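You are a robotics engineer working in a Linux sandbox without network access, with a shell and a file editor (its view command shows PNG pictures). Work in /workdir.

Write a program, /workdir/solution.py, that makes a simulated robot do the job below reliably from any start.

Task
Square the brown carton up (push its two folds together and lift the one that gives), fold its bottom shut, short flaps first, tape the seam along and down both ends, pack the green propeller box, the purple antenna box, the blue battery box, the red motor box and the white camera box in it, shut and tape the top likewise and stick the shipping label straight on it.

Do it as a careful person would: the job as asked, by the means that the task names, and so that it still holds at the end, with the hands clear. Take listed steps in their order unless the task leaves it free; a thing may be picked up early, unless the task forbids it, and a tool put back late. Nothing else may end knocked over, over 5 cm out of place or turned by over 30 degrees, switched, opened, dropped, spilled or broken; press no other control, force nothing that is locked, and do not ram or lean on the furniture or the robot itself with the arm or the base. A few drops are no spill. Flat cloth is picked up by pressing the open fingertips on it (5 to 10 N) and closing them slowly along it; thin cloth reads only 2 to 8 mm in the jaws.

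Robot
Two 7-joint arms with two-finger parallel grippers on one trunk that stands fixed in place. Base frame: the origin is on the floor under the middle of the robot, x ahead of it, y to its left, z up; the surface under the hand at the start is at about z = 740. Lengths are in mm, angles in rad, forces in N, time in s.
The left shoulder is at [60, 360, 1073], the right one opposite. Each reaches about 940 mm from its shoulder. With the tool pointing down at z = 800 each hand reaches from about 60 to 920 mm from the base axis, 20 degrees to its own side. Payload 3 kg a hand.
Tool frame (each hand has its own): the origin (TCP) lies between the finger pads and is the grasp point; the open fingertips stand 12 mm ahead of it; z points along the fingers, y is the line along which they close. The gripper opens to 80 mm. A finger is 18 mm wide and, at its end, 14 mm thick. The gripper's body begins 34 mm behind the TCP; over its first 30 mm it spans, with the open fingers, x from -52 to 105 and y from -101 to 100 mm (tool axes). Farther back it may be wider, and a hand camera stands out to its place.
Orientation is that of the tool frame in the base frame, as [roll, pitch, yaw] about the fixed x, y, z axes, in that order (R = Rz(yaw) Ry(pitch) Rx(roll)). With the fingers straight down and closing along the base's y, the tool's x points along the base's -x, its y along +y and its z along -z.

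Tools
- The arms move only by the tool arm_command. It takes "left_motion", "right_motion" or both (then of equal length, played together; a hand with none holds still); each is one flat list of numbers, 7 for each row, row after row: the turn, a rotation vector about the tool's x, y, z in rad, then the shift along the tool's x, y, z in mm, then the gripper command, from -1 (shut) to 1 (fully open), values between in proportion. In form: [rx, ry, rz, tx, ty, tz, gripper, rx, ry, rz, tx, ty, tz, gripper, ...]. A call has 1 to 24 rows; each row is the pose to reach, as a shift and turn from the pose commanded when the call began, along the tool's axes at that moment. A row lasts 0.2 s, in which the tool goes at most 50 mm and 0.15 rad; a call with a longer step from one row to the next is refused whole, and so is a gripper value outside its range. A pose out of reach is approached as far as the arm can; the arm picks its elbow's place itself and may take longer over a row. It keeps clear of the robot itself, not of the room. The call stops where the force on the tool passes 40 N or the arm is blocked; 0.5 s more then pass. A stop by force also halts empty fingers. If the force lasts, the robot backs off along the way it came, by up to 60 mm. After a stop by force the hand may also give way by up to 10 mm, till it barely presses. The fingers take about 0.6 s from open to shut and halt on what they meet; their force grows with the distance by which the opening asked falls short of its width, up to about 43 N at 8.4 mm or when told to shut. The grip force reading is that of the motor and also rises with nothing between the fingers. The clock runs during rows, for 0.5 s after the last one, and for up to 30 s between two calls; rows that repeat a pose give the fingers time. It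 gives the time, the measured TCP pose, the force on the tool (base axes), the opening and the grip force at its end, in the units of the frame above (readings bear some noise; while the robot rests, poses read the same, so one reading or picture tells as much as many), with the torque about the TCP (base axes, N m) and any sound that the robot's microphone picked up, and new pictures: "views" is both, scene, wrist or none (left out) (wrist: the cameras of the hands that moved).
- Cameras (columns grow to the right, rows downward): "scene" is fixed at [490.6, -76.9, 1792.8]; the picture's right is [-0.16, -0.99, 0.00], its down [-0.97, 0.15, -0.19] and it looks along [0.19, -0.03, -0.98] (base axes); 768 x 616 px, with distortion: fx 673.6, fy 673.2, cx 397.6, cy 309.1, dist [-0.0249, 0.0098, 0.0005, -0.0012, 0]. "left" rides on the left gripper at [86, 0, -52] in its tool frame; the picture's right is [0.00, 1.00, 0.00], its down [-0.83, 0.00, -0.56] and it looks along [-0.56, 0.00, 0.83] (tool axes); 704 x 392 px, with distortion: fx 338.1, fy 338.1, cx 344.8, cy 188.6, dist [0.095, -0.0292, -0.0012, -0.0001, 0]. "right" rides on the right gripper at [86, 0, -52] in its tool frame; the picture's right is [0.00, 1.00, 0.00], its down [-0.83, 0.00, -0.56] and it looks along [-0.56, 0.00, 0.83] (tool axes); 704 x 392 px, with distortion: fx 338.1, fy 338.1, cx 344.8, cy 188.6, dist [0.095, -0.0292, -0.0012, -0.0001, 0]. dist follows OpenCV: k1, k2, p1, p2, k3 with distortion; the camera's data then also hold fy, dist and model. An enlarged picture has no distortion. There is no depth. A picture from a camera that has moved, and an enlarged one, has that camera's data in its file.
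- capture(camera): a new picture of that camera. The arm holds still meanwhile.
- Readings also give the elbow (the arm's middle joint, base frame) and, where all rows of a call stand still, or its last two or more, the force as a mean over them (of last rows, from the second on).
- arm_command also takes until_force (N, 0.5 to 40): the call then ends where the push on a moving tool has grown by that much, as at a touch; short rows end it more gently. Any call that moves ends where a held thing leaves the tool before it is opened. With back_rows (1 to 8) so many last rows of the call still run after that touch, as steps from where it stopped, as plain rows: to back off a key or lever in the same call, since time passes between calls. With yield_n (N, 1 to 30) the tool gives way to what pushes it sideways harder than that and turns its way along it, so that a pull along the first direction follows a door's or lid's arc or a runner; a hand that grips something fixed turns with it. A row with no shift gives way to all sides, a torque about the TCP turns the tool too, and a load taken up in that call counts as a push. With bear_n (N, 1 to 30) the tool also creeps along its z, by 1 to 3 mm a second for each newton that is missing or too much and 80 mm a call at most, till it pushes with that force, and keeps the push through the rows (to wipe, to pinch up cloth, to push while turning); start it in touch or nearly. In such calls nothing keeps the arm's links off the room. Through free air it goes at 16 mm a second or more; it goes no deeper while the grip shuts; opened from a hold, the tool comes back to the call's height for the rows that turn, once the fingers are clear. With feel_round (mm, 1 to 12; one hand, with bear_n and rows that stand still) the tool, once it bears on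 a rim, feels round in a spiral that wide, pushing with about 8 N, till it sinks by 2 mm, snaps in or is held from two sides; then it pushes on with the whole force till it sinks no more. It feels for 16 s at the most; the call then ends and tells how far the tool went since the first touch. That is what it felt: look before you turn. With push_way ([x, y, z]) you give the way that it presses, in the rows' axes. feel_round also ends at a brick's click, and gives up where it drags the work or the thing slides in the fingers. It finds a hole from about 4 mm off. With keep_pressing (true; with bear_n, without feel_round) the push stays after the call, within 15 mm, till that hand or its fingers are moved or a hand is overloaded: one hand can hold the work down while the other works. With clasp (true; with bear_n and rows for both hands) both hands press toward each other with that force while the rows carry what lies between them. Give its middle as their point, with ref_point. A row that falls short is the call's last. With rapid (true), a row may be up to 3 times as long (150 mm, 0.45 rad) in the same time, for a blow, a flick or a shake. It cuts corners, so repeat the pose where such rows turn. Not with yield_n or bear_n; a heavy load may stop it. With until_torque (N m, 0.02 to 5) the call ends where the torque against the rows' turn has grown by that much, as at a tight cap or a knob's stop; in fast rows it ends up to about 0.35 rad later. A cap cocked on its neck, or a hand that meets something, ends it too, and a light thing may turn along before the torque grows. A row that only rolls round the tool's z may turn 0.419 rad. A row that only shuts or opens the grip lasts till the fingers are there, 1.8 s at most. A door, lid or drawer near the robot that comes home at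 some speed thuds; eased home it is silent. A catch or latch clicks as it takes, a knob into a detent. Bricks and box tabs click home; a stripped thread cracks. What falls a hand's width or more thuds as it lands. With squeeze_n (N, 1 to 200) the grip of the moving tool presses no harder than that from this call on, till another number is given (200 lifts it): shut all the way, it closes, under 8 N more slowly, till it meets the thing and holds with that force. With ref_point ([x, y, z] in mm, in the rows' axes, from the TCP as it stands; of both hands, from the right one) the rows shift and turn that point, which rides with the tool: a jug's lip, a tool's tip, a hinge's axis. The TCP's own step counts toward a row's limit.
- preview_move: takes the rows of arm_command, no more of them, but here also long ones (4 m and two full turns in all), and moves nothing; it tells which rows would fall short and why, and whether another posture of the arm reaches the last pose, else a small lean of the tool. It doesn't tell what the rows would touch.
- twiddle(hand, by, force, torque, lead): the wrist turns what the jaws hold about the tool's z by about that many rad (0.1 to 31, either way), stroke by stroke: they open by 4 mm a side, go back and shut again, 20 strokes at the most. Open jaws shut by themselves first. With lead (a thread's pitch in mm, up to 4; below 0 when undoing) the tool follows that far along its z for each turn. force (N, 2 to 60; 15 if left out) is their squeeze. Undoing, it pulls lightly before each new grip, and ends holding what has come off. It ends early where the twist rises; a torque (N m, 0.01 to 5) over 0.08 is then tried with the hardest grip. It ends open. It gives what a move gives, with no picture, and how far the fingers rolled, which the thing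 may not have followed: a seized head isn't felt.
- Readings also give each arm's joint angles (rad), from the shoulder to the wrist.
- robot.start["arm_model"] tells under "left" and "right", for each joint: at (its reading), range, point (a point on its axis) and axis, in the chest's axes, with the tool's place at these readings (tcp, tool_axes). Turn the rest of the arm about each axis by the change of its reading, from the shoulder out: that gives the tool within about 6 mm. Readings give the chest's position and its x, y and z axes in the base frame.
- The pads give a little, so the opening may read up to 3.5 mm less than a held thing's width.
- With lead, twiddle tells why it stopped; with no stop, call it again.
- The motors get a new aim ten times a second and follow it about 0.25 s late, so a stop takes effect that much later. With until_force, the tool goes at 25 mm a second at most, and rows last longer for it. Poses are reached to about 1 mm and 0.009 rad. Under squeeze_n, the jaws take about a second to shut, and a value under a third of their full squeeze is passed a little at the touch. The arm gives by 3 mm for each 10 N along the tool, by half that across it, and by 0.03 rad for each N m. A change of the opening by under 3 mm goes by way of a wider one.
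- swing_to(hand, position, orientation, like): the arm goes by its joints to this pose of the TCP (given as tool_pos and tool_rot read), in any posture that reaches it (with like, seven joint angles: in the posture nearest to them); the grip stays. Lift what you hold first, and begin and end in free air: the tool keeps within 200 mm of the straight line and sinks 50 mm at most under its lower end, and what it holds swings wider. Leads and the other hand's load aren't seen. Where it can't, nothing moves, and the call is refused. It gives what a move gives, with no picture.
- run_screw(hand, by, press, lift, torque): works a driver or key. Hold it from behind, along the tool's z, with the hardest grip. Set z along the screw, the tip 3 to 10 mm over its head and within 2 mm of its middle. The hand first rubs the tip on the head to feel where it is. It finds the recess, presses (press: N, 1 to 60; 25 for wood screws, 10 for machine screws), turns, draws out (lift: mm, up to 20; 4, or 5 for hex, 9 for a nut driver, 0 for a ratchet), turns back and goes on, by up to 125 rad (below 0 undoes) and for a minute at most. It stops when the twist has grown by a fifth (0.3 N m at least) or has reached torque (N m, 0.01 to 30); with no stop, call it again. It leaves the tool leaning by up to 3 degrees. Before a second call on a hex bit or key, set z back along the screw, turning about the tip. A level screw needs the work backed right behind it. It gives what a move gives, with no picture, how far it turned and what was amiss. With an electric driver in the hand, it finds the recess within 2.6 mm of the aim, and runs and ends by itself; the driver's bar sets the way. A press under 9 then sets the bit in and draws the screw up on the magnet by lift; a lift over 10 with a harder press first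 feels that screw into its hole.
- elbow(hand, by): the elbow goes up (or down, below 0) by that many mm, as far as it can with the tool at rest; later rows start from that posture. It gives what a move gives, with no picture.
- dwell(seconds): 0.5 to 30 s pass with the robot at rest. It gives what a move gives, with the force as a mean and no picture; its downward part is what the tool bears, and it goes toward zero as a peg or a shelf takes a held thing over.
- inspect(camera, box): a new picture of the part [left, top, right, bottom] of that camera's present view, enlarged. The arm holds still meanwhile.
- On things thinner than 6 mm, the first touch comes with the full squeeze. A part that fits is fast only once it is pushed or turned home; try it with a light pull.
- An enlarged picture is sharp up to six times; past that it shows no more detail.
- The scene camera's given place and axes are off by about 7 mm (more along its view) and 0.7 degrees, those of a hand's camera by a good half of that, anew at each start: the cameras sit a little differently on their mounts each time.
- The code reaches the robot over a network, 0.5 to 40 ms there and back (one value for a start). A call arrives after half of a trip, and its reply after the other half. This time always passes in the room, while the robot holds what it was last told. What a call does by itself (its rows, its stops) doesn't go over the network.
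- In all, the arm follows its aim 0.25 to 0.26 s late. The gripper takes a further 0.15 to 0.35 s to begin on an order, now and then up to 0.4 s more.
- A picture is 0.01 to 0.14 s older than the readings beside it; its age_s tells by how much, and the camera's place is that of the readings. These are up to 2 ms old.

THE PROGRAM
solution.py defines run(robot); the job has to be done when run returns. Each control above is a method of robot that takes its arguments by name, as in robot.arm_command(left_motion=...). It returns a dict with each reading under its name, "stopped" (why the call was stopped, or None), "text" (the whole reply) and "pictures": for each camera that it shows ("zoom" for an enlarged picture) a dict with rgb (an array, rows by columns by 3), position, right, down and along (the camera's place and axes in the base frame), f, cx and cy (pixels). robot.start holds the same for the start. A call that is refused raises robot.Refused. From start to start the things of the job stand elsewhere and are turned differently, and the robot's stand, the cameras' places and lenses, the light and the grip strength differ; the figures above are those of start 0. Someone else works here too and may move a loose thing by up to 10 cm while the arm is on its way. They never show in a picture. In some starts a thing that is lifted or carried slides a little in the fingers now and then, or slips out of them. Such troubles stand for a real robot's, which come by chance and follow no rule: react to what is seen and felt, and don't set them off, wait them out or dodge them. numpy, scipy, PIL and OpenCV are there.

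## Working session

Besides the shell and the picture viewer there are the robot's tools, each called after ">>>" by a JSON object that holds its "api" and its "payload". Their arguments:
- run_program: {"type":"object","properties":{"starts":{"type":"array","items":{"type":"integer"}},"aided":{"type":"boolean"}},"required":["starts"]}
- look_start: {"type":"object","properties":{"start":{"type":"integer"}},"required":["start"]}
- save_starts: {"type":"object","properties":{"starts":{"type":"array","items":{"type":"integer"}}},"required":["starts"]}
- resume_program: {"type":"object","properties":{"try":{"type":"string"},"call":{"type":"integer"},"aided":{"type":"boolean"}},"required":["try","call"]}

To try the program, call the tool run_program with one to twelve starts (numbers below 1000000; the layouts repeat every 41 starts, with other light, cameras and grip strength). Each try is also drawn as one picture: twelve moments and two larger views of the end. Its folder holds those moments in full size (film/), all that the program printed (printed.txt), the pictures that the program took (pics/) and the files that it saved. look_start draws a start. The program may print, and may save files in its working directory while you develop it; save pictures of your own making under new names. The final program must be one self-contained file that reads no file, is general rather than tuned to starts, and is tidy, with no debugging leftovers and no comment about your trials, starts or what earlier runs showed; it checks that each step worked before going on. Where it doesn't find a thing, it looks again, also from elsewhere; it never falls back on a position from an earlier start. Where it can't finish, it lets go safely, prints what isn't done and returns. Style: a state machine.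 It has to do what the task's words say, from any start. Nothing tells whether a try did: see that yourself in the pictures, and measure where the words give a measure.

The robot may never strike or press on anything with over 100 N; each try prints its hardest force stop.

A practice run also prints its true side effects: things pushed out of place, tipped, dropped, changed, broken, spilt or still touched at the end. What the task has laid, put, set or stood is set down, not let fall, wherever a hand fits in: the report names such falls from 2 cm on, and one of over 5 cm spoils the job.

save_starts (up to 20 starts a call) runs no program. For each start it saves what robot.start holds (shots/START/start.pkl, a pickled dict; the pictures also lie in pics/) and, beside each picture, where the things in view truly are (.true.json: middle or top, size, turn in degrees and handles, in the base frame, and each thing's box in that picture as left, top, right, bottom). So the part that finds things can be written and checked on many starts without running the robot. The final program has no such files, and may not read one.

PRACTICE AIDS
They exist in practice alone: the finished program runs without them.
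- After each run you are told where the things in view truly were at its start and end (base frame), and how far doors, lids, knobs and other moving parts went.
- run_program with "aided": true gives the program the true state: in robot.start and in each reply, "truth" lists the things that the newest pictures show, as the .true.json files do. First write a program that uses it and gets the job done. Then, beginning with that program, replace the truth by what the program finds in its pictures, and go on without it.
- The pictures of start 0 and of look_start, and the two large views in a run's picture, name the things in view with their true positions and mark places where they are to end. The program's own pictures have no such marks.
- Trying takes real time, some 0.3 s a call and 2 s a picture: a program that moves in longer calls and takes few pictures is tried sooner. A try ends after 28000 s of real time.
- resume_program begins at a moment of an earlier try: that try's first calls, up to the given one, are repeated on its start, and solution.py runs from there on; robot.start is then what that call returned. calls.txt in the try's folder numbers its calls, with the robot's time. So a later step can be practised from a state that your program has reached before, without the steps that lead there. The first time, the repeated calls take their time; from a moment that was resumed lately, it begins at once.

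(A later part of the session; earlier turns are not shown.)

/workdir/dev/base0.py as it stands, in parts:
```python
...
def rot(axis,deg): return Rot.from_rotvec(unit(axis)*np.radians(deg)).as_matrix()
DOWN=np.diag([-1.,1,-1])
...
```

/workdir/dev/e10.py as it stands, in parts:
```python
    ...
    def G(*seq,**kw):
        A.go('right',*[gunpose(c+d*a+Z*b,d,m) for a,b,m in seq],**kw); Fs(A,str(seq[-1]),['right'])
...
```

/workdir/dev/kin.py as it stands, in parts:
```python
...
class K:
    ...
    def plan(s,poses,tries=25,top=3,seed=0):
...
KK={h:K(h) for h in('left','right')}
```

>>> {"api": "resume_program", "payload": {"try": "runs/026_start21", "call": 154, "aided": true}}

```text
start 21: the program ran to its end; ended at 261 s after 26 calls; force stops 4, the hardest at 54 N; side effects: order gun is still touched; picture: runs/027_start21/film.png
truly, at the start (base frame, mm): brown carton middle [638.0, -160.0, 742.0], turned -90.0 degrees; green propeller box middle [617.0, 77.0, 752.0], turned 122.0 degrees; brown carton inside top [593.0, -160.0, 818.0], turned -90.0 degrees; purple antenna box middle [625.0, 169.0, 753.0], turned 80.0 degrees; blue battery box middle [382.0, 27.0, 756.0], turned -137.0 degrees; red motor box middle [518.0, 18.0, 757.0], turned -85.0 degrees; white camera box middle [620.0, -10.0, 756.0], turned -17.0 degrees; shipping label middle [775.0, 52.0, 815.0], turned -67.0 degrees; brown carton back wall middle [639.0, -310.0, 751.0], turned to 178.0 degrees (shut 90.0, open 0.0); brown carton back bottom flap middle [550.0, -310.0, 751.0], turned to 0.0 degrees (shut 90.0, open 0.0); brown carton back top flap middle [728.0, -309.0, 751.0], turned to 0.0 degrees (shut 90.0, open 0.0); folded orange t-shirt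 middle [635.0, 353.0, 792.0], turned -90.0 degrees; brown carton front bottom flap middle [549.0, -160.0, 742.0], turned to 0.0 degrees (shut 90.0, open 0.0); brown carton left wall middle [638.0, -130.0, 748.0], turned to 2.0 degrees (shut 90.0, open 0.0); red tape gun middle [625.0, -505.0, 769.0], turned 19.0 degrees; brown carton left bottom flap middle [553.0, -130.0, 748.0], turned to 0.0 degrees (shut 90.0, open 0.0)
truly, at the end (base frame, mm): brown carton middle [575.0, -90.0, 866.0], turned 179.0 degrees; green propeller box middle [617.0, 77.0, 752.0], turned 122.0 degrees; brown carton inside top [574.0, -166.0, 911.0], turned 179.0 degrees; purple antenna box middle [625.0, 169.0, 753.0], turned 80.0 degrees; blue battery box middle [382.0, 27.0, 756.0], turned -137.0 degrees; red motor box middle [518.0, 18.0, 757.0], turned -85.0 degrees; white camera box middle [620.0, -10.0, 756.0], turned -17.0 degrees; shipping label middle [775.0, 52.0, 815.0], turned -67.0 degrees; red tape gun middle [550.0, -164.0, 996.0], turned -180.0 degrees; brown carton front bottom flap middle [574.0, -128.0, 917.0], turned to 90.4 degrees (shut 90.0, open 0.0); brown carton back bottom flap middle [567.0, -205.0, 917.0], turned to 90.4 degrees (shut 90.0, open 0.0); brown carton left bottom flap middle [639.0, -166.0, 912.0], turned to 91.5 degrees (shut 90.0, open 0.0); brown carton right bottom flap middle [502.0, -167.0, 911.0], turned to 93.2 degrees (shut 90.0, open 0.0); brown carton right wall middle [464.0, -165.0, 866.0], turned to 87.5 degrees (shut 90.0, open 0.0); brown carton back wall middle [567.0, -243.0, 866.0], turned to 92.5 degrees (shut 90.0, open 0.0); brown carton left wall middle [678.0, -168.0, 866.0], turned to 87.5 degrees (shut 90.0, open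 0.0)
truly, parts that move: brown carton back wall turns from 90 (shut) to 0 (open) degrees: 178 at the start, 92.5 to 178 on the way, 92.5 at the end; brown carton back bottom flap turns from 90 (shut) to 0 (open) degrees: 0 at the start, 0 to 90.4 on the way, 90.4 at the end; brown carton back top flap turns from 90 (shut) to 0 (open) degrees: 0 at the start, 0 to 0 on the way, 0 at the end; brown carton front bottom flap turns from 90 (shut) to 0 (open) degrees: 0 at the start, 0 to 90.4 on the way, 90.4 at the end; brown carton left wall turns from 90 (shut) to 0 (open) degrees: 2 at the start, 2 to 87.5 on the way, 87.5 at the end; brown carton left bottom flap turns from 90 (shut) to 0 (open) degrees: 0 at the start, 0 to 91.5 on the way, 91.5 at the end; brown carton right bottom flap turns from 90 (shut) to 0 (open) degrees: 93.8 at the start, 93.2 to 93.8 on the way, 93.2 at the end; brown carton right wall turns from 90 (shut) to 0 (open) degrees: 87.5 at the start, 87.5 to 87.5 on the way, 87.5 at the end
 t=240.4 L [591.2  -6.8 936.1] F[-0.3 -0.5  0.1] T[-0.02 -0.01 -0.02] o79.9 R [ 644.7 -160.6 1103. ] F[-0.2  0.2  3.7] T[ 0.01  0.68 -0.01] o22.2 
(-5, 7.4, 15) t=242.6 R [ 641.6 -163.6 1103.9] F[1.  1.9 7.6] T[ 0.08  0.81 -0.06] o22.1 
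(20, 7.4, 15) t=243.9 R [ 618.3 -164.3 1103.7] F[-0.1  0.7  4.8] T[ 0.02  0.66 -0.04] o22.2 
(50, 7.4, 15) t=245.2 R [ 588.4 -164.7 1103.9] F[0.3 0.7 5.4] T[-0.02  0.64 -0.01] o22.2 
(80, 7.4, 15) t=246.6 R [ 559.3 -166.6 1102. ] F[ 1.5 -0.2  7.5] T[-0.02  0.83 -0.04] o22.4 
(100, 7.4, 15) t=247.7 R [ 538.1 -165.7 1100.9] F[0.3 1.7 6.9] T[-0.01  0.84 -0.04] o22.8 
(120, 10, 15) t=248.9 R [ 518.  -165.9 1102.7] F[ 0.  -0.3  0. ] T[ 0.03  0.31 -0.06] o22.7 
(150, 10, 15) t=250.3 R [ 487.9 -164.4 1101.4] F[-0.7  1.1 -1. ] T[-0.05  0.26 -0.01] o22.2 
(175, 10, 15) t=251.8 R [ 463.2 -164.6 1101.8] F[ 0.   0.3 -4.1] T[ 0.03  0.05 -0.01] o21.7 
(175, 10, 30) t=253.8 R [ 506.4 -164.1 1074.1] F[ 0.6  0.1 -4.6] T[-0.01 -0.08 -0.03] o21.7 
(175, 10, 45) t=255.8 R [ 545.7 -164.2 1050.6] F[ 4.9 -0.3 36.9] T[-0.04  0.73  0.02] o22.2 
STOP stopped in row 2 (right hand): the force on the tool passed its limit at 44
(175, 10, 55) t=256.7 R [ 549.1 -164.7 1048.6] F[0.4 0.8 1.8] T[0.05 0.12 0.03] o22.0 
STOP stopped in row 4 (right hand): the force on the tool passed its limit at 44
(175, 10, 65) t=258.1 R [ 561.1 -163.9 1042.5] F[ 1.3 -0.1 -3.9] T[ 0.03 -0.13  0.04] o22.0 
STOP stopped in row 6 (right hand): the force on the tool passed its limit at 52
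(175, 10, 75) t=259.8 R [ 571.7 -163.2 1026.3] F[-3.5  0.3 -0.5] T[ 0.13  0.26 -0.1 ] o23.8 
STOP stopped in row 4 (right hand): the force on the tool passed its limit at 54
(185, 40, 75) t=261.0 R [ 575.2 -163.6 1026.6] F[1.  0.3 3.1] T[-0.02  0.07 -0.01] o22.2 
SNAP   [c [575.0, -90.0, 866.0] y179 t90] fbf=90.4 bbf=90.4 lbf=91.5 rbf=93.2 rw=87.5 bw=92.5 lw=87.5
    {'name': 'red tape gun', 'centre': [550.0, -164.0, 995.0], 'size': [307.0, 125.0, 58.0], 'yaw': -180.0, 'tilt': 90, 'foot_top_z': [873.0, 1117.0], 'handles': [[627.0, -163.0, 1051.0]]}
```

```bash
cd /workdir; cat dev/mk.py; ls runs/027_start21/pics | grep left.png | tail -12; python3 dev/mk.py dev/v.png 3 0.75 $(ls runs/027_start21/pics/*left.png | tail -10)
```

```text
import sys,cv2,numpy as np
# usage: mk.py out cols scale files...
out,cols,sc=sys.argv[1],int(sys.argv[2]),float(sys.argv[3])
ims=[cv2.imread(f) for f in sys.argv[4:]]
H=max(i.shape[0] for i in ims);W=max(i.shape[1] for i in ims)
ims2=[]
for i,f in zip(ims,sys.argv[4:]):
    j=np.zeros((H,W,3),np.uint8);j[:i.shape[0],:i.shape[1]]=i
    cv2.putText(j,f.split('/')[-1][:-4],(5,22),0,.7,(0,255,255),2);ims2.append(j)
while len(ims2)%cols: ims2.append(np.zeros((H,W,3),np.uint8))
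m=np.vstack([np.hstack(ims2[k:k+cols]) for k in range(0,len(ims2),cols)])
cv2.imwrite(out,cv2.resize(m,None,fx=sc,fy=sc,interpolation=cv2.INTER_AREA))
197_left.png
199_left.png
201_left.png
203_left.png
206_left.png
208_left.png
210_left.png
212_left.png
214_left.png
216_left.png
```

View /workdir/dev/v.png

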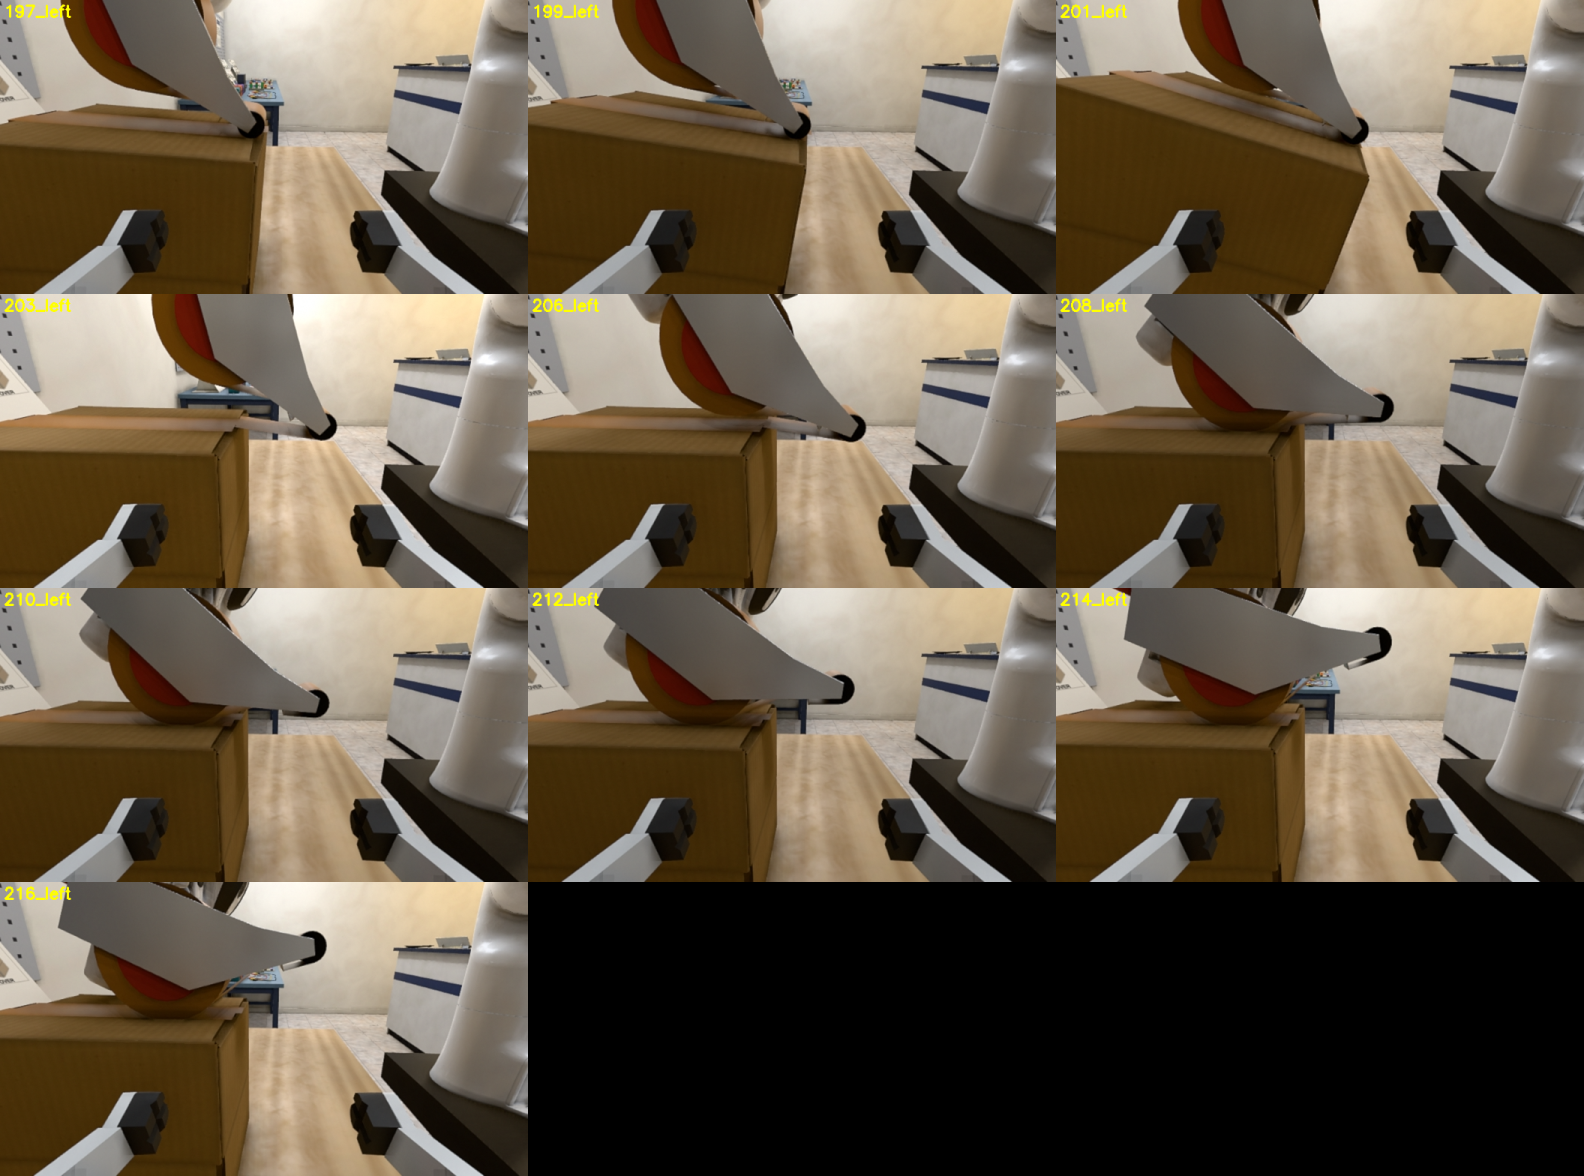

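```bash
cd /workdir; python3 -c "
from PIL import Image
P='runs/027_start21/pics/'
m=Image.new('RGB',(1500,900))
for i,n in enumerate(['203','208','210','216']):
    a=Image.open(P+n+'_left.png').crop((230,110,480,260)).resize((750,450),Image.LANCZOS); m.paste(a,((i%2)*750,(i//2)*450))
m.save('dev/v.png')"; grep -i -n "sound\|click\|tear\|cut" runs/027_start21/printed.txt runs/027_start21/calls.txt | head; ls runs/027_start21 runs/027_start21/film
```

```text
runs/027_start21:
calls.txt
film
film.png
pics
printed.txt
solution.py

runs/027_start21/film:
00_213s.png
01_225s.png
02_225s.png
03_240s.png
04_240s.png
05_240s.png
06_240s.png
07_254s.png
08_254s.png
09_261s.png
10_261s.png
11_261s.png
```

View /workdir/dev/v.png

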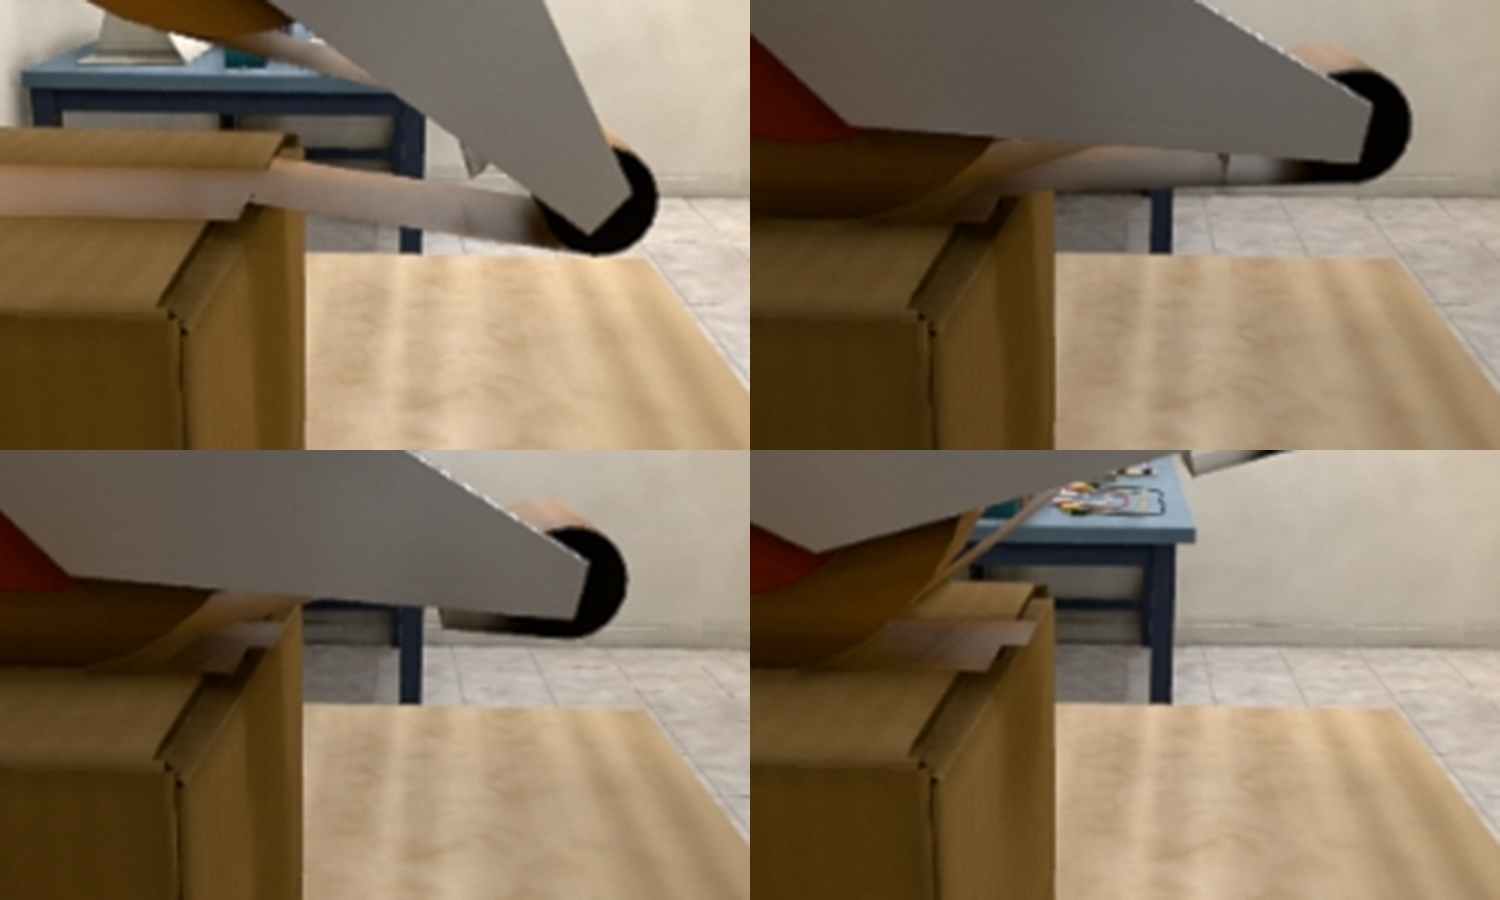

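```bash
cd /workdir; cat dev/kin.py; cat dev/k5.py; cat dev/tab.py | head -30; python3 dev/tab.py | cut -c1-260 | head -45
```

```text
import numpy as np,pickle
exec(open('/workdir/dev/base0.py').read())
M=pickle.load(open('/workdir/shots/0/start.pkl','rb'))['arm_model']
def rod(a,t):
    K=np.array([[0,-a[2],a[1]],[a[2],0,-a[0]],[-a[1],a[0],0]]); return np.eye(3)+np.sin(t)*K+(1-np.cos(t))*K@K
class K:
    def __init__(s,h):
        m=M[h]; s.at=np.array(m['at']); s.rng=np.array(m['range']); s.pt=np.array(m['point'])+[0,0,1073]; s.ax=np.array([unit(a) for a in m['axis']]); s.tcp=np.array(m['tcp'])+[0,0,1073]; s.R=np.array(m['tool_axes']).T
        s.mid=s.rng.mean(1); s.half=np.diff(s.rng)[:,0]/2
    def fk(s,q):
        R=np.eye(3);t=np.zeros(3);P=[];A=[]
        for i in range(7):
            P.append(R@s.pt[i]+t);A.append(R@s.ax[i]); r=rod(s.ax[i],q[i]-s.at[i]); t=t+R@(s.pt[i]-r@s.pt[i]); R=R@r
        return R@s.tcp+t,R@s.R,np.array(P),np.array(A)
    def ik(s,p,R,q,n=40,null=.05):
        q=np.array(q,float)
        for k in range(n):
            t,Q,P,A=s.fk(q); e=np.r_[(p-t)/300,Rot.from_matrix(R@Q.T).as_rotvec()]
            J=np.vstack([np.cross(A,t-P).T/300,A.T]); Ji=J.T@np.linalg.inv(J@J.T+1e-3*np.eye(6))
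            u=(q-s.mid)/s.half; g=-null*(u**7*3+u*.1)
            d=Ji@e+(np.eye(7)-Ji@J)@g*(k<n-3); d*=min(1,.3/np.abs(d).max())
            q=np.clip(q+d,s.rng[:,0],s.rng[:,1])
        t,Q,P,A=s.fk(q); return q,np.linalg.norm(p-t)+100*np.linalg.norm(Rot.from_matrix(R@Q.T).as_rotvec())
    def margin(s,q): return np.minimum(q-s.rng[:,0],s.rng[:,1]-q).min()
    def plan(s,poses,tries=25,top=3,seed=0):
        rg=np.random.default_rng(seed); res=[]
        for k in range(tries):
            q=s.at if k==0 else s.mid+s.half*rg.uniform(-.7,.7,7)
            q,e=s.ik(*poses[0][:2],q,60)
            if e>1: continue
            Qs=[q]
            for w in poses[1:]:
                q,e=s.ik(*w[:2],q,10,.03)
                if e>3: break
                Qs.append(q)
            else:
                el=min(s.fk(q)[2][3][2] for q in Qs)
                if el>950: res.append((min(s.margin(q) for q in Qs),el,min(s.fk(q)[2][4][2] for q in Qs),Qs))
        res.sort(key=lambda r:-r[0]); out=[]
        for r in res:
            if all(np.abs(r[3][0]-o[3][0]).max()>.6 for o in out): out.append(r)
        for r in out[:top]: print('  margin %.2f elbowz %d wristz %d'%r[:3],r[3][0],'->',r[3][len(r[3])//2],'->',r[3][-1])
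        if not out: print('  none')
        return out
KK={h:K(h) for h in('left','right')}
exec(open('/workdir/dev/kin.py').read())
def gunpose(roller,d,m,grip,tilt,flip):
    m=np.radians(m); xg=-Z*np.cos(m)+d*np.sin(m); yg=-Z*np.sin(m)-d*np.cos(m); G=np.column_stack([xg,yg,np.cross(xg,yg)])
    return roller+G@[grip-142,-17.6+51,0], G@rot(Y,-tilt)@rot(Z,180*flip)@DOWN
seq=((-120,-45,15),(-120,12,15),(-60,12,15),(0,12,15),(60,12,15),(120,12,15),(180,12,20),(180,12,45),(180,12,65))
for az in (150,180):
  for z in (916,846):
    c=np.array([560,-170,z]); d=rot(Z,az)@X
    print(az,z); KK['right'].plan([gunpose(c+d*a+Z*b,d,m,-55,22,1) for a,b,m in seq],tries=20,top=3)
for g,yaw in (((625,-505),19),((620,-590),-13),((770,-590),19),((620,-340),0),((770,-390),-13)):
    G=rot(Z,yaw); print(' pick',g); KK['right'].plan([(np.array([*g,z])+G@[-55,-17.6,0],G@rot(Y,-22)@rot(Z,180)@DOWN) for z in (769,900)],tries=20,top=3)
import json,pickle,glob,numpy as np
for i in range(41):
    T={}
    for c in ['left','right','scene']:
        for t in json.load(open(f'shots/{i}/pics/000_{c}.true.json'))['things']:
            T.setdefault(t['name'],t)
    s=pickle.load(open(f'shots/{i}/start.pkl','rb'))
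    def g(n):
        t=T.get(n)
        if not t: return '-'
        return '%s %d'%([int(x) for x in t.get('centre',t.get('top'))[:2]],t.get('yaw'))
    ex=[n for n in T if not any(k in n for k in ['carton','box','label','tape gun','t-shirt'])]
    print(i,'in',g('brown carton inside'),'lab',g('shipping label'),'gun',g('red tape gun'),'sh',g('folded orange t-shirt'),ex, T['brown carton inside']['top'][2],T['brown carton inside']['size'])
0 in [615, -135] -128 lab [879, 70] -98 gun - sh - [] 818.0 [198.0, 138.0]
1 in [696, -266] -98 lab [837, -40] -93 gun - sh [735, 253] -90 [] 818.0 [198.0, 138.0]
2 in [485, -146] -117 lab [748, 70] -90 gun - sh [635, 353] -90 [] 818.0 [198.0, 138.0]
3 in [541, -166] -163 lab [804, 6] -77 gun - sh [635, 303] -90 [] 818.0 [198.0, 138.0]
4 in [586, -79] -95 lab [774, 178] -71 gun [608, -436] 11 sh [635, 453] -90 [] 818.0 [198.0, 138.0]
5 in [656, -109] -91 lab [927, 133] -55 gun [722, -464] -4 sh - [] 818.0 [198.0, 138.0]
6 in [598, -229] 176 lab [854, -23] -91 gun - sh [735, 253] -90 [] 818.0 [198.0, 138.0]
7 in [600, -198] -64 lab [879, 62] -87 gun - sh [735, 353] -90 [] 818.0 [198.0, 138.0]
8 in [539, -151] -179 lab [767, 87] -95 gun - sh [635, 353] -90 [] 818.0 [198.0, 138.0]
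9 in [669, -185] -83 lab [801, 53] -88 gun - sh [685, 303] -90 [] 818.0 [198.0, 138.0]
10 in [562, -151] -83 lab [799, 154] -75 gun - sh [685, 403] -90 [] 818.0 [198.0, 138.0]
11 in [590, -293] -74 lab [805, 27] -64 gun - sh [685, 303] -90 [] 818.0 [198.0, 138.0]
12 in [725, -200] -93 lab [886, 39] -116 gun - sh [735, 303] -90 [] 818.0 [198.0, 138.0]
13 in [671, -162] -67 lab [915, 174] -82 gun - sh [785, 403] -90 [] 818.0 [198.0, 138.0]
14 in [539, -230] -139 lab [824, 91] -104 gun - sh [685, 353] -90 [] 818.0 [198.0, 138.0]
15 in [616, -199] -95 lab [796, -1] -89 gun - sh [685, 303] -90 [] 818.0 [198.0, 138.0]
16 in [561, -156] -73 lab [827, 114] -102 gun - sh - [] 818.0 [198.0, 138.0]
17 in [538, -93] -110 lab [841, 127] -92 gun - sh [685, 403] -90 [] 818.0 [198.0, 138.0]
18 in [635, -205] -90 lab [851, 7] -74 gun - sh [685, 303] -90 [] 818.0 [198.0, 138.0]
19 in [536, -225] -66 lab [815, 2] -87 gun [649, -535] -1 sh [685, 303] -90 [] 818.0 [198.0, 138.0]
20 in [646, -150] -92 lab [873, 104] -83 gun - sh [785, 353] -90 [] 818.0 [198.0, 138.0]
21 in [593, -160] -90 lab [775, 52] -67 gun [625, -505] 19 sh [635, 353] -90 [] 818.0 [198.0, 138.0]
22 in [522, -179] -48 lab [752, 138] -93 gun - sh - [] 818.0 [198.0, 138.0]
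23 in [567, -199] -72 lab [808, 70] -86 gun - sh [685, 353] -90 [] 818.0 [198.0, 138.0]
24 in [520, -191] -70 lab [832, 58] -76 gun - sh [685, 353] -90 [] 818.0 [198.0, 138.0]
25 in [536, -11] 160 lab [845, 167] -100 gun [620, -342] 1 sh [685, 453] -90 [] 818.0 [198.0, 138.0]
26 in [519, -190] -103 lab [794, 99] -115 gun - sh [635, 353] -90 [] 818.0 [198.0, 138.0]
27 in [663, -176] -89 lab [905, 49] -91 gun [649, -496] -13 sh [735, 353] -90 [] 818.0 [198.0, 138.0]
28 in [667, -169] -89 lab [801, 124] -91 gun - sh [685, 403] -90 [] 818.0 [198.0, 138.0]
29 in [634, -113] -112 lab [872, 139] -97 gun - sh - [] 818.0 [198.0, 138.0]
30 in [723, -262] 173 lab [860, 13] -75 gun - sh [735, 303] -90 [] 818.0 [198.0, 138.0]
31 in [628, -120] -85 lab [843, 139] -84 gun - sh - [] 818.0 [198.0, 138.0]
32 in [630, -224] -90 lab [899, 79] -71 gun - sh [785, 353] -90 [] 818.0 [198.0, 138.0]
33 in [586, -193] -158 lab [773, 105] -105 gun - sh [635, 353] -90 [] 818.0 [198.0, 138.0]
34 in [656, -185] -146 lab [848, 24] -70 gun - sh [735, 303] -90 [] 818.0 [198.0, 138.0]
35 in [643, -74] 172 lab [796, 166] -61 gun - sh [635, 453] -90 [] 818.0 [198.0, 138.0]
36 in [534, -240] -100 lab [755, -51] -84 gun - sh [635, 253] -90 [] 818.0 [198.0, 138.0]
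37 in [599, -164] -88 lab [790, 50] -74 gun [616, -488] 4 sh [635, 353] -90 [] 818.0 [198.0, 138.0]
38 in [564, -143] -90 lab [764, 176] -75 gun - sh [635, 403] -90 [] 818.0 [198.0, 138.0]
39 in [519, -180] -87 lab [798, 10] -89 gun - sh [685, 303] -90 [] 818.0 [198.0, 138.0]
40 in [683, -65] 174 lab [830, 211] -96 gun - sh [735, 453] -90 [] 818.0 [198.0, 138.0]
```

```bash
cd /workdir; cat > dev/k6.py <<'EOF'
exec(open('/workdir/dev/kin.py').read())
import io,contextlib,sys
def gunpose(roller,d,m,grip,tilt,flip):
    m=np.radians(m); xg=-Z*np.cos(m)+d*np.sin(m); yg=-Z*np.sin(m)-d*np.cos(m); G=np.column_stack([xg,yg,np.cross(xg,yg)])
    return roller+G@[grip-142,-17.6+51,0], G@rot(Y,-tilt)@rot(Z,180*flip)@DOWN
seq=((-135,-45,5),(-120,-45,5),(-120,12,5),(-60,12,5),(0,12,5),(40,12,-10),(70,12,-25),(100,12,-40),(120,0,-50),(120,-50,-50),(122,-50,-30))
flip=int(sys.argv[1])
for tilt in (0,25):
 for az in (90,105,120,135,150,165,180):
  row=[]
  for cx,cy in ((520,-190),(580,-170)):
   for z in (919,847):
    c=np.array([cx,cy,z]); d=rot(Z,az)@X
    with contextlib.redirect_stdout(io.StringIO()):
        o=KK['right'].plan([gunpose(c+d*a+Z*b,d,m,-60,tilt,flip) for a,b,m in seq],tries=10,top=3)
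    row.append('%.2f q5=%.1f el%d'%(o[0][0],o[0][3][0][4],o[0][1]) if o else '   none          ')
  print('flip',flip,'tilt',tilt,'az',az,' | '.join(row),flush=True)
EOF
(python3 dev/k6.py 0 > /tmp/k60.txt &  python3 dev/k6.py 1 > /tmp/k61.txt; wait); cat /tmp/k60.txt /tmp/k61.txt
```

```text
flip 0 tilt 0 az 90    none           |    none           |    none           |    none          
flip 0 tilt 0 az 105    none           |    none           |    none           |    none          
flip 0 tilt 0 az 120    none           |    none           |    none           |    none          
flip 0 tilt 0 az 135    none           |    none           |    none           |    none          
flip 0 tilt 0 az 150    none           |    none           | 0.06 q5=1.9 el1337 | 0.06 q5=1.9 el1310
flip 0 tilt 0 az 165    none           |    none           |    none           |    none          
flip 0 tilt 0 az 180    none           |    none           | 0.03 q5=1.5 el1261 | 0.06 q5=1.2 el1216
flip 0 tilt 25 az 90 0.32 q5=-2.5 el1300 | 0.22 q5=-2.6 el1184 | 0.46 q5=-2.4 el1270 | 0.23 q5=-2.6 el1199
flip 0 tilt 25 az 105 0.40 q5=-2.3 el1223 | 0.31 q5=-2.5 el1134 | 0.54 q5=-2.3 el1195 | 0.32 q5=-2.5 el1142
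flip 0 tilt 25 az 120 0.37 q5=1.9 el1151 | 0.28 q5=-2.4 el1178 | 0.54 q5=-1.8 el1189 | 0.44 q5=-2.3 el1165
flip 0 tilt 25 az 135 0.27 q5=1.6 el1099 | 0.13 q5=-1.3 el1104 | 0.32 q5=-1.2 el1121 | 0.17 q5=-1.3 el1095
flip 0 tilt 25 az 150 0.03 q5=1.3 el1123 |    none           | 0.00 q5=1.2 el1170 |    none          
flip 0 tilt 25 az 165    none           |    none           |    none           |    none          
flip 0 tilt 25 az 180    none           |    none           |    none           |    none          
flip 1 tilt 0 az 90    none           |    none           |    none           |    none          
flip 1 tilt 0 az 105    none           |    none           |    none           |    none          
flip 1 tilt 0 az 120    none           |    none           |    none           |    none          
flip 1 tilt 0 az 135    none           |    none           |    none           |    none          
flip 1 tilt 0 az 150    none           |    none           | 0.05 q5=1.9 el1338 |    none          
flip 1 tilt 0 az 165    none           |    none           |    none           |    none          
flip 1 tilt 0 az 180    none           |    none           | 0.03 q5=1.4 el1257 | 0.00 q5=0.7 el1161
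flip 1 tilt 25 az 90    none           |    none           |    none           |    none          
flip 1 tilt 25 az 105    none           | 0.03 q5=2.4 el1151 | 0.00 q5=2.3 el1185 | 0.04 q5=2.5 el1138
flip 1 tilt 25 az 120 0.37 q5=1.9 el1149 | 0.13 q5=2.1 el1087 | 0.41 q5=1.9 el1139 | 0.04 q5=2.1 el1076
flip 1 tilt 25 az 135 0.24 q5=1.6 el1105 | 0.05 q5=1.7 el1043 | 0.16 q5=1.5 el1108 | 0.01 q5=1.5 el1035
flip 1 tilt 25 az 150 0.02 q5=1.4 el1118 |    none           | 0.00 q5=1.3 el1186 |    none          
flip 1 tilt 25 az 165    none           |    none           |    none           |    none          
flip 1 tilt 25 az 180    none           |    none           |    none           |    none          
```

```bash
cd /workdir; cat > dev/k6.py <<'EOF'
exec(open('/workdir/dev/kin.py').read())
import io,contextlib,sys
def gunpose(roller,d,m,grip,tilt,flip):
    m=np.radians(m); xg=-Z*np.cos(m)+d*np.sin(m); yg=-Z*np.sin(m)-d*np.cos(m); G=np.column_stack([xg,yg,np.cross(xg,yg)])
    return roller+G@[grip-142,-17.6+51,0], G@rot(Y,-tilt)@rot(Z,180*flip)@DOWN
seq=((-135,-45,5),(-120,-45,5),(-120,12,5),(-60,12,5),(0,12,5),(40,12,-10),(70,12,-25),(100,12,-40),(120,0,-50),(120,-50,-50),(122,-50,-30))
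tilt=int(sys.argv[1])
for az in (80,90,100,110,120):
  for cx,cy in ((520,-190),(570,-190),(620,-190),(570,-290)):
   row=[]
   for z in (919,847):
    c=np.array([cx,cy,z]); d=rot(Z,az)@X
    with contextlib.redirect_stdout(io.StringIO()):
        o=KK['right'].plan([gunpose(c+d*a+Z*b,d,m,-55,tilt,0) for a,b,m in seq],tries=12,top=3)
    row.append('%.2f %s>%s'%(o[0][0],np.round(o[0][3][0],1),np.round(o[0][3][-2],1)) if o else '   none          ')
   print('tilt',tilt,'az',az,(cx,cy),' | '.join(row),flush=True)
EOF
(python3 dev/k6.py 20 > /tmp/k60.txt &  python3 dev/k6.py 10 > /tmp/k61.txt; wait); cat /tmp/k60.txt | sed 's/  */ /g'; cut -c1-36 /tmp/k61.txt | paste - - - -
```

```text
tilt 20 az 80 (520, -190) 0.20 [ 0.5 -0.7 -0.7 2.8 -2.6 0.5 -0.8]>[ 0.8 0.4 0.2 1.9 -1.6 1.4 -1.7] | 0.10 [ 0.9 -0.8 -1.2 2.9 -2.8 0.8 -0.8]>[ 1.4 0.6 -0.5 1.9 -1.4 1.1 -1.6]
tilt 20 az 80 (570, -190) 0.32 [ 0.9 -0.7 -1. 2.7 -2.5 0.6 -0.9]>[ 1.2 0.5 -0.4 1.8 -1.4 1.1 -1.8] | 0.11 [-1.9 1. 1.7 2.8 -2.7 0.9 -1.1]>[ 0.2 0.8 0.9 1.8 -2. 1.7 -1.7]
tilt 20 az 80 (620, -190) 0.35 [-1.8 1. 1.8 2.6 -2.5 0.8 -1.3]>[ 0.1 0.8 0.9 1.7 -2. 1.6 -1.9] | 0.13 [-1.7 0.9 1.6 2.6 -2.7 0.9 -1.1]>[ 0.2 0.9 0.8 1.7 -2.1 1.6 -1.8]
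tilt 20 az 80 (570, -290) 0.31 [-2.2 1.2 1.7 2.7 -2.5 0.6 -1.6]>[-1.4 -0.6 2. 2.1 -1.3 0.7 -1.7] | 0.01 [ 1. -1.3 -1.6 2.7 -2.8 0.7 -1.5]>[ 2.9 -0.9 -1.9 2.1 -2.3 1.8 -1.8]
tilt 20 az 90 (520, -190) 0.26 [ 1. -1.1 -1.3 2.8 -2.6 0.6 -1.4]>[ 1.6 0.3 -0.6 2.1 -1.5 1.1 -1.7] | 0.04 [-2. 1.3 1.6 2.8 -2.8 0.7 -1.5]>[ 0.1 0.7 1. 2.1 -2. 1.6 -1.6]
tilt 20 az 90 (570, -190) 0.30 [-1.9 1.2 1.7 2.6 -2.6 0.7 -1.5]>[ 0. 0.6 1. 2. -2. 1.5 -1.8] | 0.05 [-1.8 1.3 1.5 2.6 -2.8 0.7 -1.4]>[ 0.1 0.8 1. 2. -2.1 1.6 -1.7]
tilt 20 az 90 (620, -190) 0.30 [-1.8 1.2 1.7 2.5 -2.6 0.7 -1.5]>[ 0. 0.7 1. 1.9 -2.1 1.5 -1.8] | 0.07 [-1.7 1.3 1.5 2.5 -2.8 0.7 -1.4]>[ 0.1 0.8 0.9 1.9 -2.2 1.6 -1.8]
tilt 20 az 90 (570, -290) 0.36 [-2.1 1.3 1.6 2.5 -2.5 0.5 -1.8]>[-1.2 -0.4 1.9 2.3 -1.6 0.7 -1.5] | 0.12 [-2. 1.4 1.5 2.5 -2.7 0.5 -1.8]>[-0.3 0.6 1.1 2.3 -2.2 1.6 -1.6]
tilt 20 az 100 (520, -190) 0.33 [ 1.2 -1.3 -1.5 2.6 -2.5 0.5 -1.7]>[ 1.9 0.2 -0.9 2.3 -1.7 1. -1.6] | 0.10 [-1.9 1.4 1.5 2.6 -2.7 0.5 -1.8]>[ 0. 0.6 1.1 2.3 -2.1 1.6 -1.6]
tilt 20 az 100 (570, -190) 0.34 [-1.8 1.3 1.6 2.5 -2.5 0.5 -1.8]>[-0.1 0.5 1.1 2.2 -2. 1.4 -1.7] | 0.12 [-1.8 1.4 1.5 2.5 -2.7 0.5 -1.7]>[-0.1 0.7 1.1 2.2 -2.2 1.5 -1.7]
tilt 20 az 100 (620, -190) 0.35 [-1.6 1.3 1.6 2.3 -2.5 0.5 -1.8]>[-0.1 0.6 1.1 2.1 -2.1 1.4 -1.8] | 0.13 [-1.6 1.4 1.5 2.3 -2.7 0.5 -1.7]>[-0.1 0.8 1. 2.1 -2.3 1.5 -1.7]
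tilt 20 az 100 (570, -290) 0.42 [ 1.2 -1.3 -1.6 2.4 -2.4 0.2 -2. ]>[ 1.9 0.1 -1.1 2.4 -2. 0.9 -1.5] | 0.25 [-1.9 1.5 1.4 2.4 -2.6 0.3 -2. ]>[-0.4 0.6 1.2 2.5 -2.3 1.5 -1.6]
tilt 20 az 110 (520, -190) 0.35 [ 1.3 -1.3 -1.5 2.5 -2.4 0.3 -1.9]>[ 1.9 0. -0.9 2.5 -1.9 1. -1.5] | 0.24 [-1.8 1.5 1.4 2.5 -2.6 0.3 -2. ]>[-0.1 0.5 1.2 2.5 -2.2 1.5 -1.6]
tilt 20 az 110 (570, -190) 0.44 [ 1.5 -1.2 -1.6 2.3 -2.4 0.2 -1.9]>[ 2.1 0.3 -1.2 2.3 -1.9 0.8 -1.4] | 0.25 [-1.6 1.5 1.4 2.3 -2.6 0.3 -2. ]>[-0.2 0.6 1.2 2.4 -2.3 1.5 -1.6]
tilt 20 az 110 (620, -190) 0.43 [-1.5 1.3 1.5 2.2 -2.3 0.3 -2. ]>[-0.3 0.4 1.3 2.3 -2.2 1.2 -1.7] | 0.28 [-1.5 1.4 1.4 2.1 -2.5 0.3 -2. ]>[-0.2 0.7 1.2 2.3 -2.4 1.4 -1.7]
tilt 20 az 110 (570, -290) 0.36 [ 1.4 -1.1 -1.7 2.2 -2.1 -0. -2.2]>[ 1.9 -0.2 -1.1 2.6 -2.2 1.1 -1.6] | 0.27 [ 1.4 -1.4 -1.8 2.2 -2.3 0.1 -2.3]>[ 2.5 -0.5 -1.7 2.6 -2.4 1.4 -1.6]
tilt 20 az 120 (520, -190) 0.31 [ 1.5 -1.2 -1.7 2.3 -2.2 0. -2.1]>[ 1.9 -0.2 -0.9 2.6 -2.1 1.1 -1.5] | 0.24 [-1.6 1.4 1.4 2.3 -2.3 0.1 -2.3]>[-0.4 0.5 1.4 2.7 -2.3 1.4 -1.5]
tilt 20 az 120 (570, -190) 0.44 [ 1.7 -1.1 -1.7 2.1 -2.3 -0. -2. ]>[ 2.1 -0.1 -1.2 2.5 -2.2 1. -1.5] | 0.27 [-1.5 1.4 1.4 2.2 -2.3 0.1 -2.3]>[-0.4 0.6 1.4 2.6 -2.5 1.4 -1.6]
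tilt 20 az 120 (620, -190) 0.39 [-1.4 1.2 1.4 2. -1.9 0. -2.4]>[-0.7 0.4 1.5 2.5 -2.4 1.1 -1.7] | 0.22 [-1.3 1.3 1.3 1.9 -2.3 -0. -2.1]>[-0.4 0.7 1.3 2.5 -2.6 1.3 -1.7]
tilt 20 az 120 (570, -290) 0.24 [ 1.4 -1.4 -1.7 2.3 -1.3 0.1 -3.2]>[ 1.8 -0.5 -1.1 2.8 -2.5 1.1 -1.7] | 0.07 [-1.5 1. 1.1 2. -1.9 -0.3 -2.5]>[-0.9 0.7 1.6 2.8 -2.7 1.3 -1.7]
tilt 10 az 80 (520, -190) 0.11 [ 0.7	tilt 10 az 80 (570, -190) 0.10 [ 1. 	tilt 10 az 80 (620, -190) 0.09 [ 1.2	tilt 10 az 80 (570, -290) 0.00 [-2.2
tilt 10 az 90 (520, -190) 0.00 [-2.1	tilt 10 az 90 (570, -190)    none   	tilt 10 az 90 (620, -190)    none   	tilt 10 az 90 (570, -290) 0.05 [-2. 
tilt 10 az 100 (520, -190) 0.04 [-0.	tilt 10 az 100 (570, -190) 0.03 [-1.	tilt 10 az 100 (620, -190) 0.03 [ 1.	tilt 10 az 100 (570, -290) 0.18 [ 1.
tilt 10 az 110 (520, -190) 0.16 [-1.	tilt 10 az 110 (570, -190) 0.17 [ 1.	tilt 10 az 110 (620, -190) 0.18 [-1.	tilt 10 az 110 (570, -290) 0.17 [ 1.
tilt 10 az 120 (520, -190) 0.18 [ 1.	tilt 10 az 120 (570, -190) 0.15 [-1.	tilt 10 az 120 (620, -190) 0.09 [-1.	tilt 10 az 120 (570, -290)    none  
```

```bash
cd /workdir; cat > dev/k7.py <<'EOF'
exec(open('/workdir/dev/kin.py').read())
import io,contextlib,sys
def gunpose(roller,d,m,grip,tilt,flip):
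    m=np.radians(m); xg=-Z*np.cos(m)+d*np.sin(m); yg=-Z*np.sin(m)-d*np.cos(m); G=np.column_stack([xg,yg,np.cross(xg,yg)])
    return roller+G@[grip-142,-17.6+51,0], G@rot(Y,-tilt)@rot(Z,180*flip)@DOWN
seq=((-135,-45,5),(-120,-45,5),(-120,12,5),(-60,12,5),(0,12,5),(40,12,-10),(70,12,-25),(100,12,-40),(120,0,-46),(120,-50,-46),(122,-50,-30))
flip=int(sys.argv[1])
for az in (165,180,195):
  for cx,cy in ((590,-170),(590,-280),(590,-80),(650,-170)):
   row=[]
   for z in (919,847):
    c=np.array([cx,cy,z]); d=rot(Z,az)@X
    with contextlib.redirect_stdout(io.StringIO()):
        o=KK['right'].plan([gunpose(c+d*a+Z*b,d,m,-50,0,flip) for a,b,m in seq],tries=10,top=3)
    row.append('%.2f %s>%s'%(o[0][0],np.round(o[0][3][0],1),np.round(o[0][3][-2],1)) if o else '   none          ')
   print('flip',flip,'az',az,(cx,cy),' | '.join(row),flush=True)
EOF
(python3 dev/k7.py 0 > /tmp/k60.txt &  python3 dev/k7.py 1 > /tmp/k61.txt; wait); cat /tmp/k60.txt /tmp/k61.txt| sed 's/  */ /g'
```

```text
flip 0 az 165 (590, -170) 0.01 [-0.2 0.6 0.1 1.7 1.6 1.4 1. ]>[-0. -0.4 0.3 3. 2.1 1.4 -0.3] | 0.03 [-0.2 0.7 0.2 1.7 1.6 1.4 0.9]>[-0.1 -0.1 0.4 3. 2.1 1.5 -0.6]
flip 0 az 165 (590, -280) none | 0.02 [-0.3 0.7 0.1 1.6 1.5 1.5 0.9]>[-0.3 -0.1 0.1 3. 1.6 1.6 -0.6]
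flip 0 az 165 (590, -80) 0.15 [-0.1 0.6 0.2 1.7 1.7 1.2 0.9]>[ 0.1 -0.3 0.5 2.9 2.4 1.3 -0.4] | 0.16 [-0.1 0.7 0.3 1.6 1.7 1.2 0.8]>[-0. 0. 0.6 2.8 2.4 1.4 -0.6]
flip 0 az 165 (650, -170) 0.19 [-0.2 0.8 0.2 1.4 1.6 1.3 1.1]>[-0.1 -0.2 0.4 2.8 2. 1.4 -0.3] | 0.21 [-0.2 0.9 0.2 1.4 1.6 1.3 1. ]>[-0.2 0.1 0.4 2.8 2. 1.4 -0.5]
flip 0 az 180 (590, -170) 0.12 [-0.1 0.7 0.2 1.4 1.5 1.5 1.1]>[-0.2 -0.3 0.2 2.9 1.5 1.6 -0.3] | 0.14 [-0.4 0.9 0.5 1.4 1.2 1.3 1. ]>[-0.8 0. 0.7 2.8 1.5 1.6 -0.5]
flip 0 az 180 (590, -280) 0.24 [-0.6 0.9 0.7 1.4 1.1 1.5 1.2]>[-1.1 -0.2 0.7 2.8 1.2 1.9 -0.4] | 0.24 [-0.6 1. 0.6 1.3 1. 1.4 1.1]>[-1.2 0.1 0.7 2.8 1.1 1.6 -0.5]
flip 0 az 180 (590, -80) 0.15 [-0.1 0.8 0.2 1.4 1.5 1.4 1.1]>[-0.1 -0.3 0.4 2.9 1.9 1.5 -0.3] | 0.17 [-0.1 0.9 0.3 1.4 1.5 1.4 1. ]>[-0.2 0. 0.4 2.8 1.8 1.5 -0.5]
flip 0 az 180 (650, -170) 0.30 [-0.1 1. 0.2 1. 1.4 1.5 1.3]>[-0.3 -0.1 0.3 2.7 1.5 1.6 -0.3] | 0.32 [-0.3 1.2 0.6 1. 1. 1.4 1.2]>[-0.9 0.2 0.8 2.7 1.5 1.4 -0.5]
flip 0 az 195 (590, -170) 0.37 [-0.3 1. 0.7 1.1 1. 1.5 1.3]>[-1. -0.1 0.7 2.7 1.1 1.9 -0.3] | 0.37 [-0.1 1.1 0.2 1. 1.3 1.7 1.1]>[-0.4 0.2 0.1 2.6 1.1 1.7 -0.5]
flip 0 az 195 (590, -280) 0.51 [-0.2 1. 0.1 1. 1.3 1.9 1.2]>[-0.5 0. -0. 2.5 0.9 2. -0.4] | 0.53 [ 0.2 1.2 -0.6 1. 1.9 2.1 1.1]>[ 0.4 0.4 -0.9 2.5 0.9 2.1 -0.7]
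flip 0 az 195 (590, -80) 0.32 [-0.2 1.1 0.7 1. 1. 1.4 1.3]>[-0.9 -0.1 0.9 2.7 1.4 1.8 -0.3] | 0.33 [-0.2 1.2 0.7 1. 1. 1.4 1.2]>[-0.9 0.2 0.9 2.7 1.3 1.5 -0.4]
flip 0 az 195 (650, -170) none | none 
flip 1 az 165 (590, -170) 0.04 [ 0.4 0.6 -0.5 1.7 1.9 1.6 -2.1]>[ 0.6 -0.4 -0.3 3. 2. 1.2 -3.5] | none 
flip 1 az 165 (590, -280) none | none 
flip 1 az 165 (590, -80) 0.15 [-0.1 0.6 0.2 1.7 1.7 1.2 -2.2]>[ 0.1 -0.3 0.6 2.9 2.4 1.3 -3.5] | none 
flip 1 az 165 (650, -170) 0.19 [-0.2 0.8 0.2 1.4 1.6 1.3 -2.1]>[-0.2 -0.2 0.4 2.8 2. 1.4 -3.5] | none 
flip 1 az 180 (590, -170) 0.12 [-0.3 0.8 0.4 1.4 1.3 1.4 -2. ]>[-0.5 -0.3 0.4 2.9 1.6 1.7 -3.4] | 0.09 [-0.7 1.2 1. 1.4 0.7 1.1 -2. ]>[-1.7 1. 1.5 2.9 0.9 0.7 -3.4]
flip 1 az 180 (590, -280) 0.21 [ 0.1 0.8 -0.4 1.3 1.7 1.9 -2. ]>[ 0.2 -0.2 -0.7 2.8 1.1 1.7 -3.4] | 0.18 [-0.8 1.2 1. 1.4 0.7 1.3 -1.9]>[-2. 0.7 1.4 2.8 0.8 1.2 -3.3]
flip 1 az 180 (590, -80) 0.15 [ 0.1 0.8 -0. 1.4 1.7 1.5 -2.1]>[ 0.2 -0.2 0.1 2.9 1.8 1.5 -3.5] | 0.05 [-0.5 1.2 1.1 1.4 0.8 1. -2. ]>[-1.4 1.3 1.5 2.8 1.2 0.3 -3.6]
flip 1 az 180 (650, -170) 0.26 [-0.5 1.2 1. 1. 0.7 1.2 -1.8]>[-1.7 0.8 1.7 2.8 1.1 0.9 -3.3] | 0.20 [-0.5 1.3 0.9 1. 0.7 1.2 -1.8]>[-1.5 0.8 1.4 2.7 1.1 0.9 -3.4]
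flip 1 az 195 (590, -170) 0.29 [-0.5 1.2 1. 1.1 0.7 1.4 -1.8]>[-1.9 0.7 1.7 2.7 0.7 1.3 -3.1] | 0.28 [-0.4 1.3 0.9 1.1 0.7 1.4 -1.9]>[-1.6 0.6 1.3 2.7 0.8 1.3 -3.4]
flip 1 az 195 (590, -280) 0.38 [-0.6 1.2 0.9 1.1 0.7 1.6 -1.8]>[-2. 0.4 1.5 2.6 0.7 1.7 -3.3] | 0.27 [-0.6 1.3 0.9 1. 0.7 1.6 -1.9]>[-1.7 0.6 1.1 2.6 0.6 1.5 -3.3]
flip 1 az 195 (590, -80) 0.26 [-0.3 1.2 1. 1.1 0.7 1.3 -1.8]>[-1.7 0.8 1.7 2.8 0.9 1. -3.2] | 0.05 [-0.1 1.2 0.6 1. 1. 1.4 -1.9]>[-0.8 0.2 0.8 2.7 1.3 1.5 -3.6]
flip 1 az 195 (650, -170) none | none 
```

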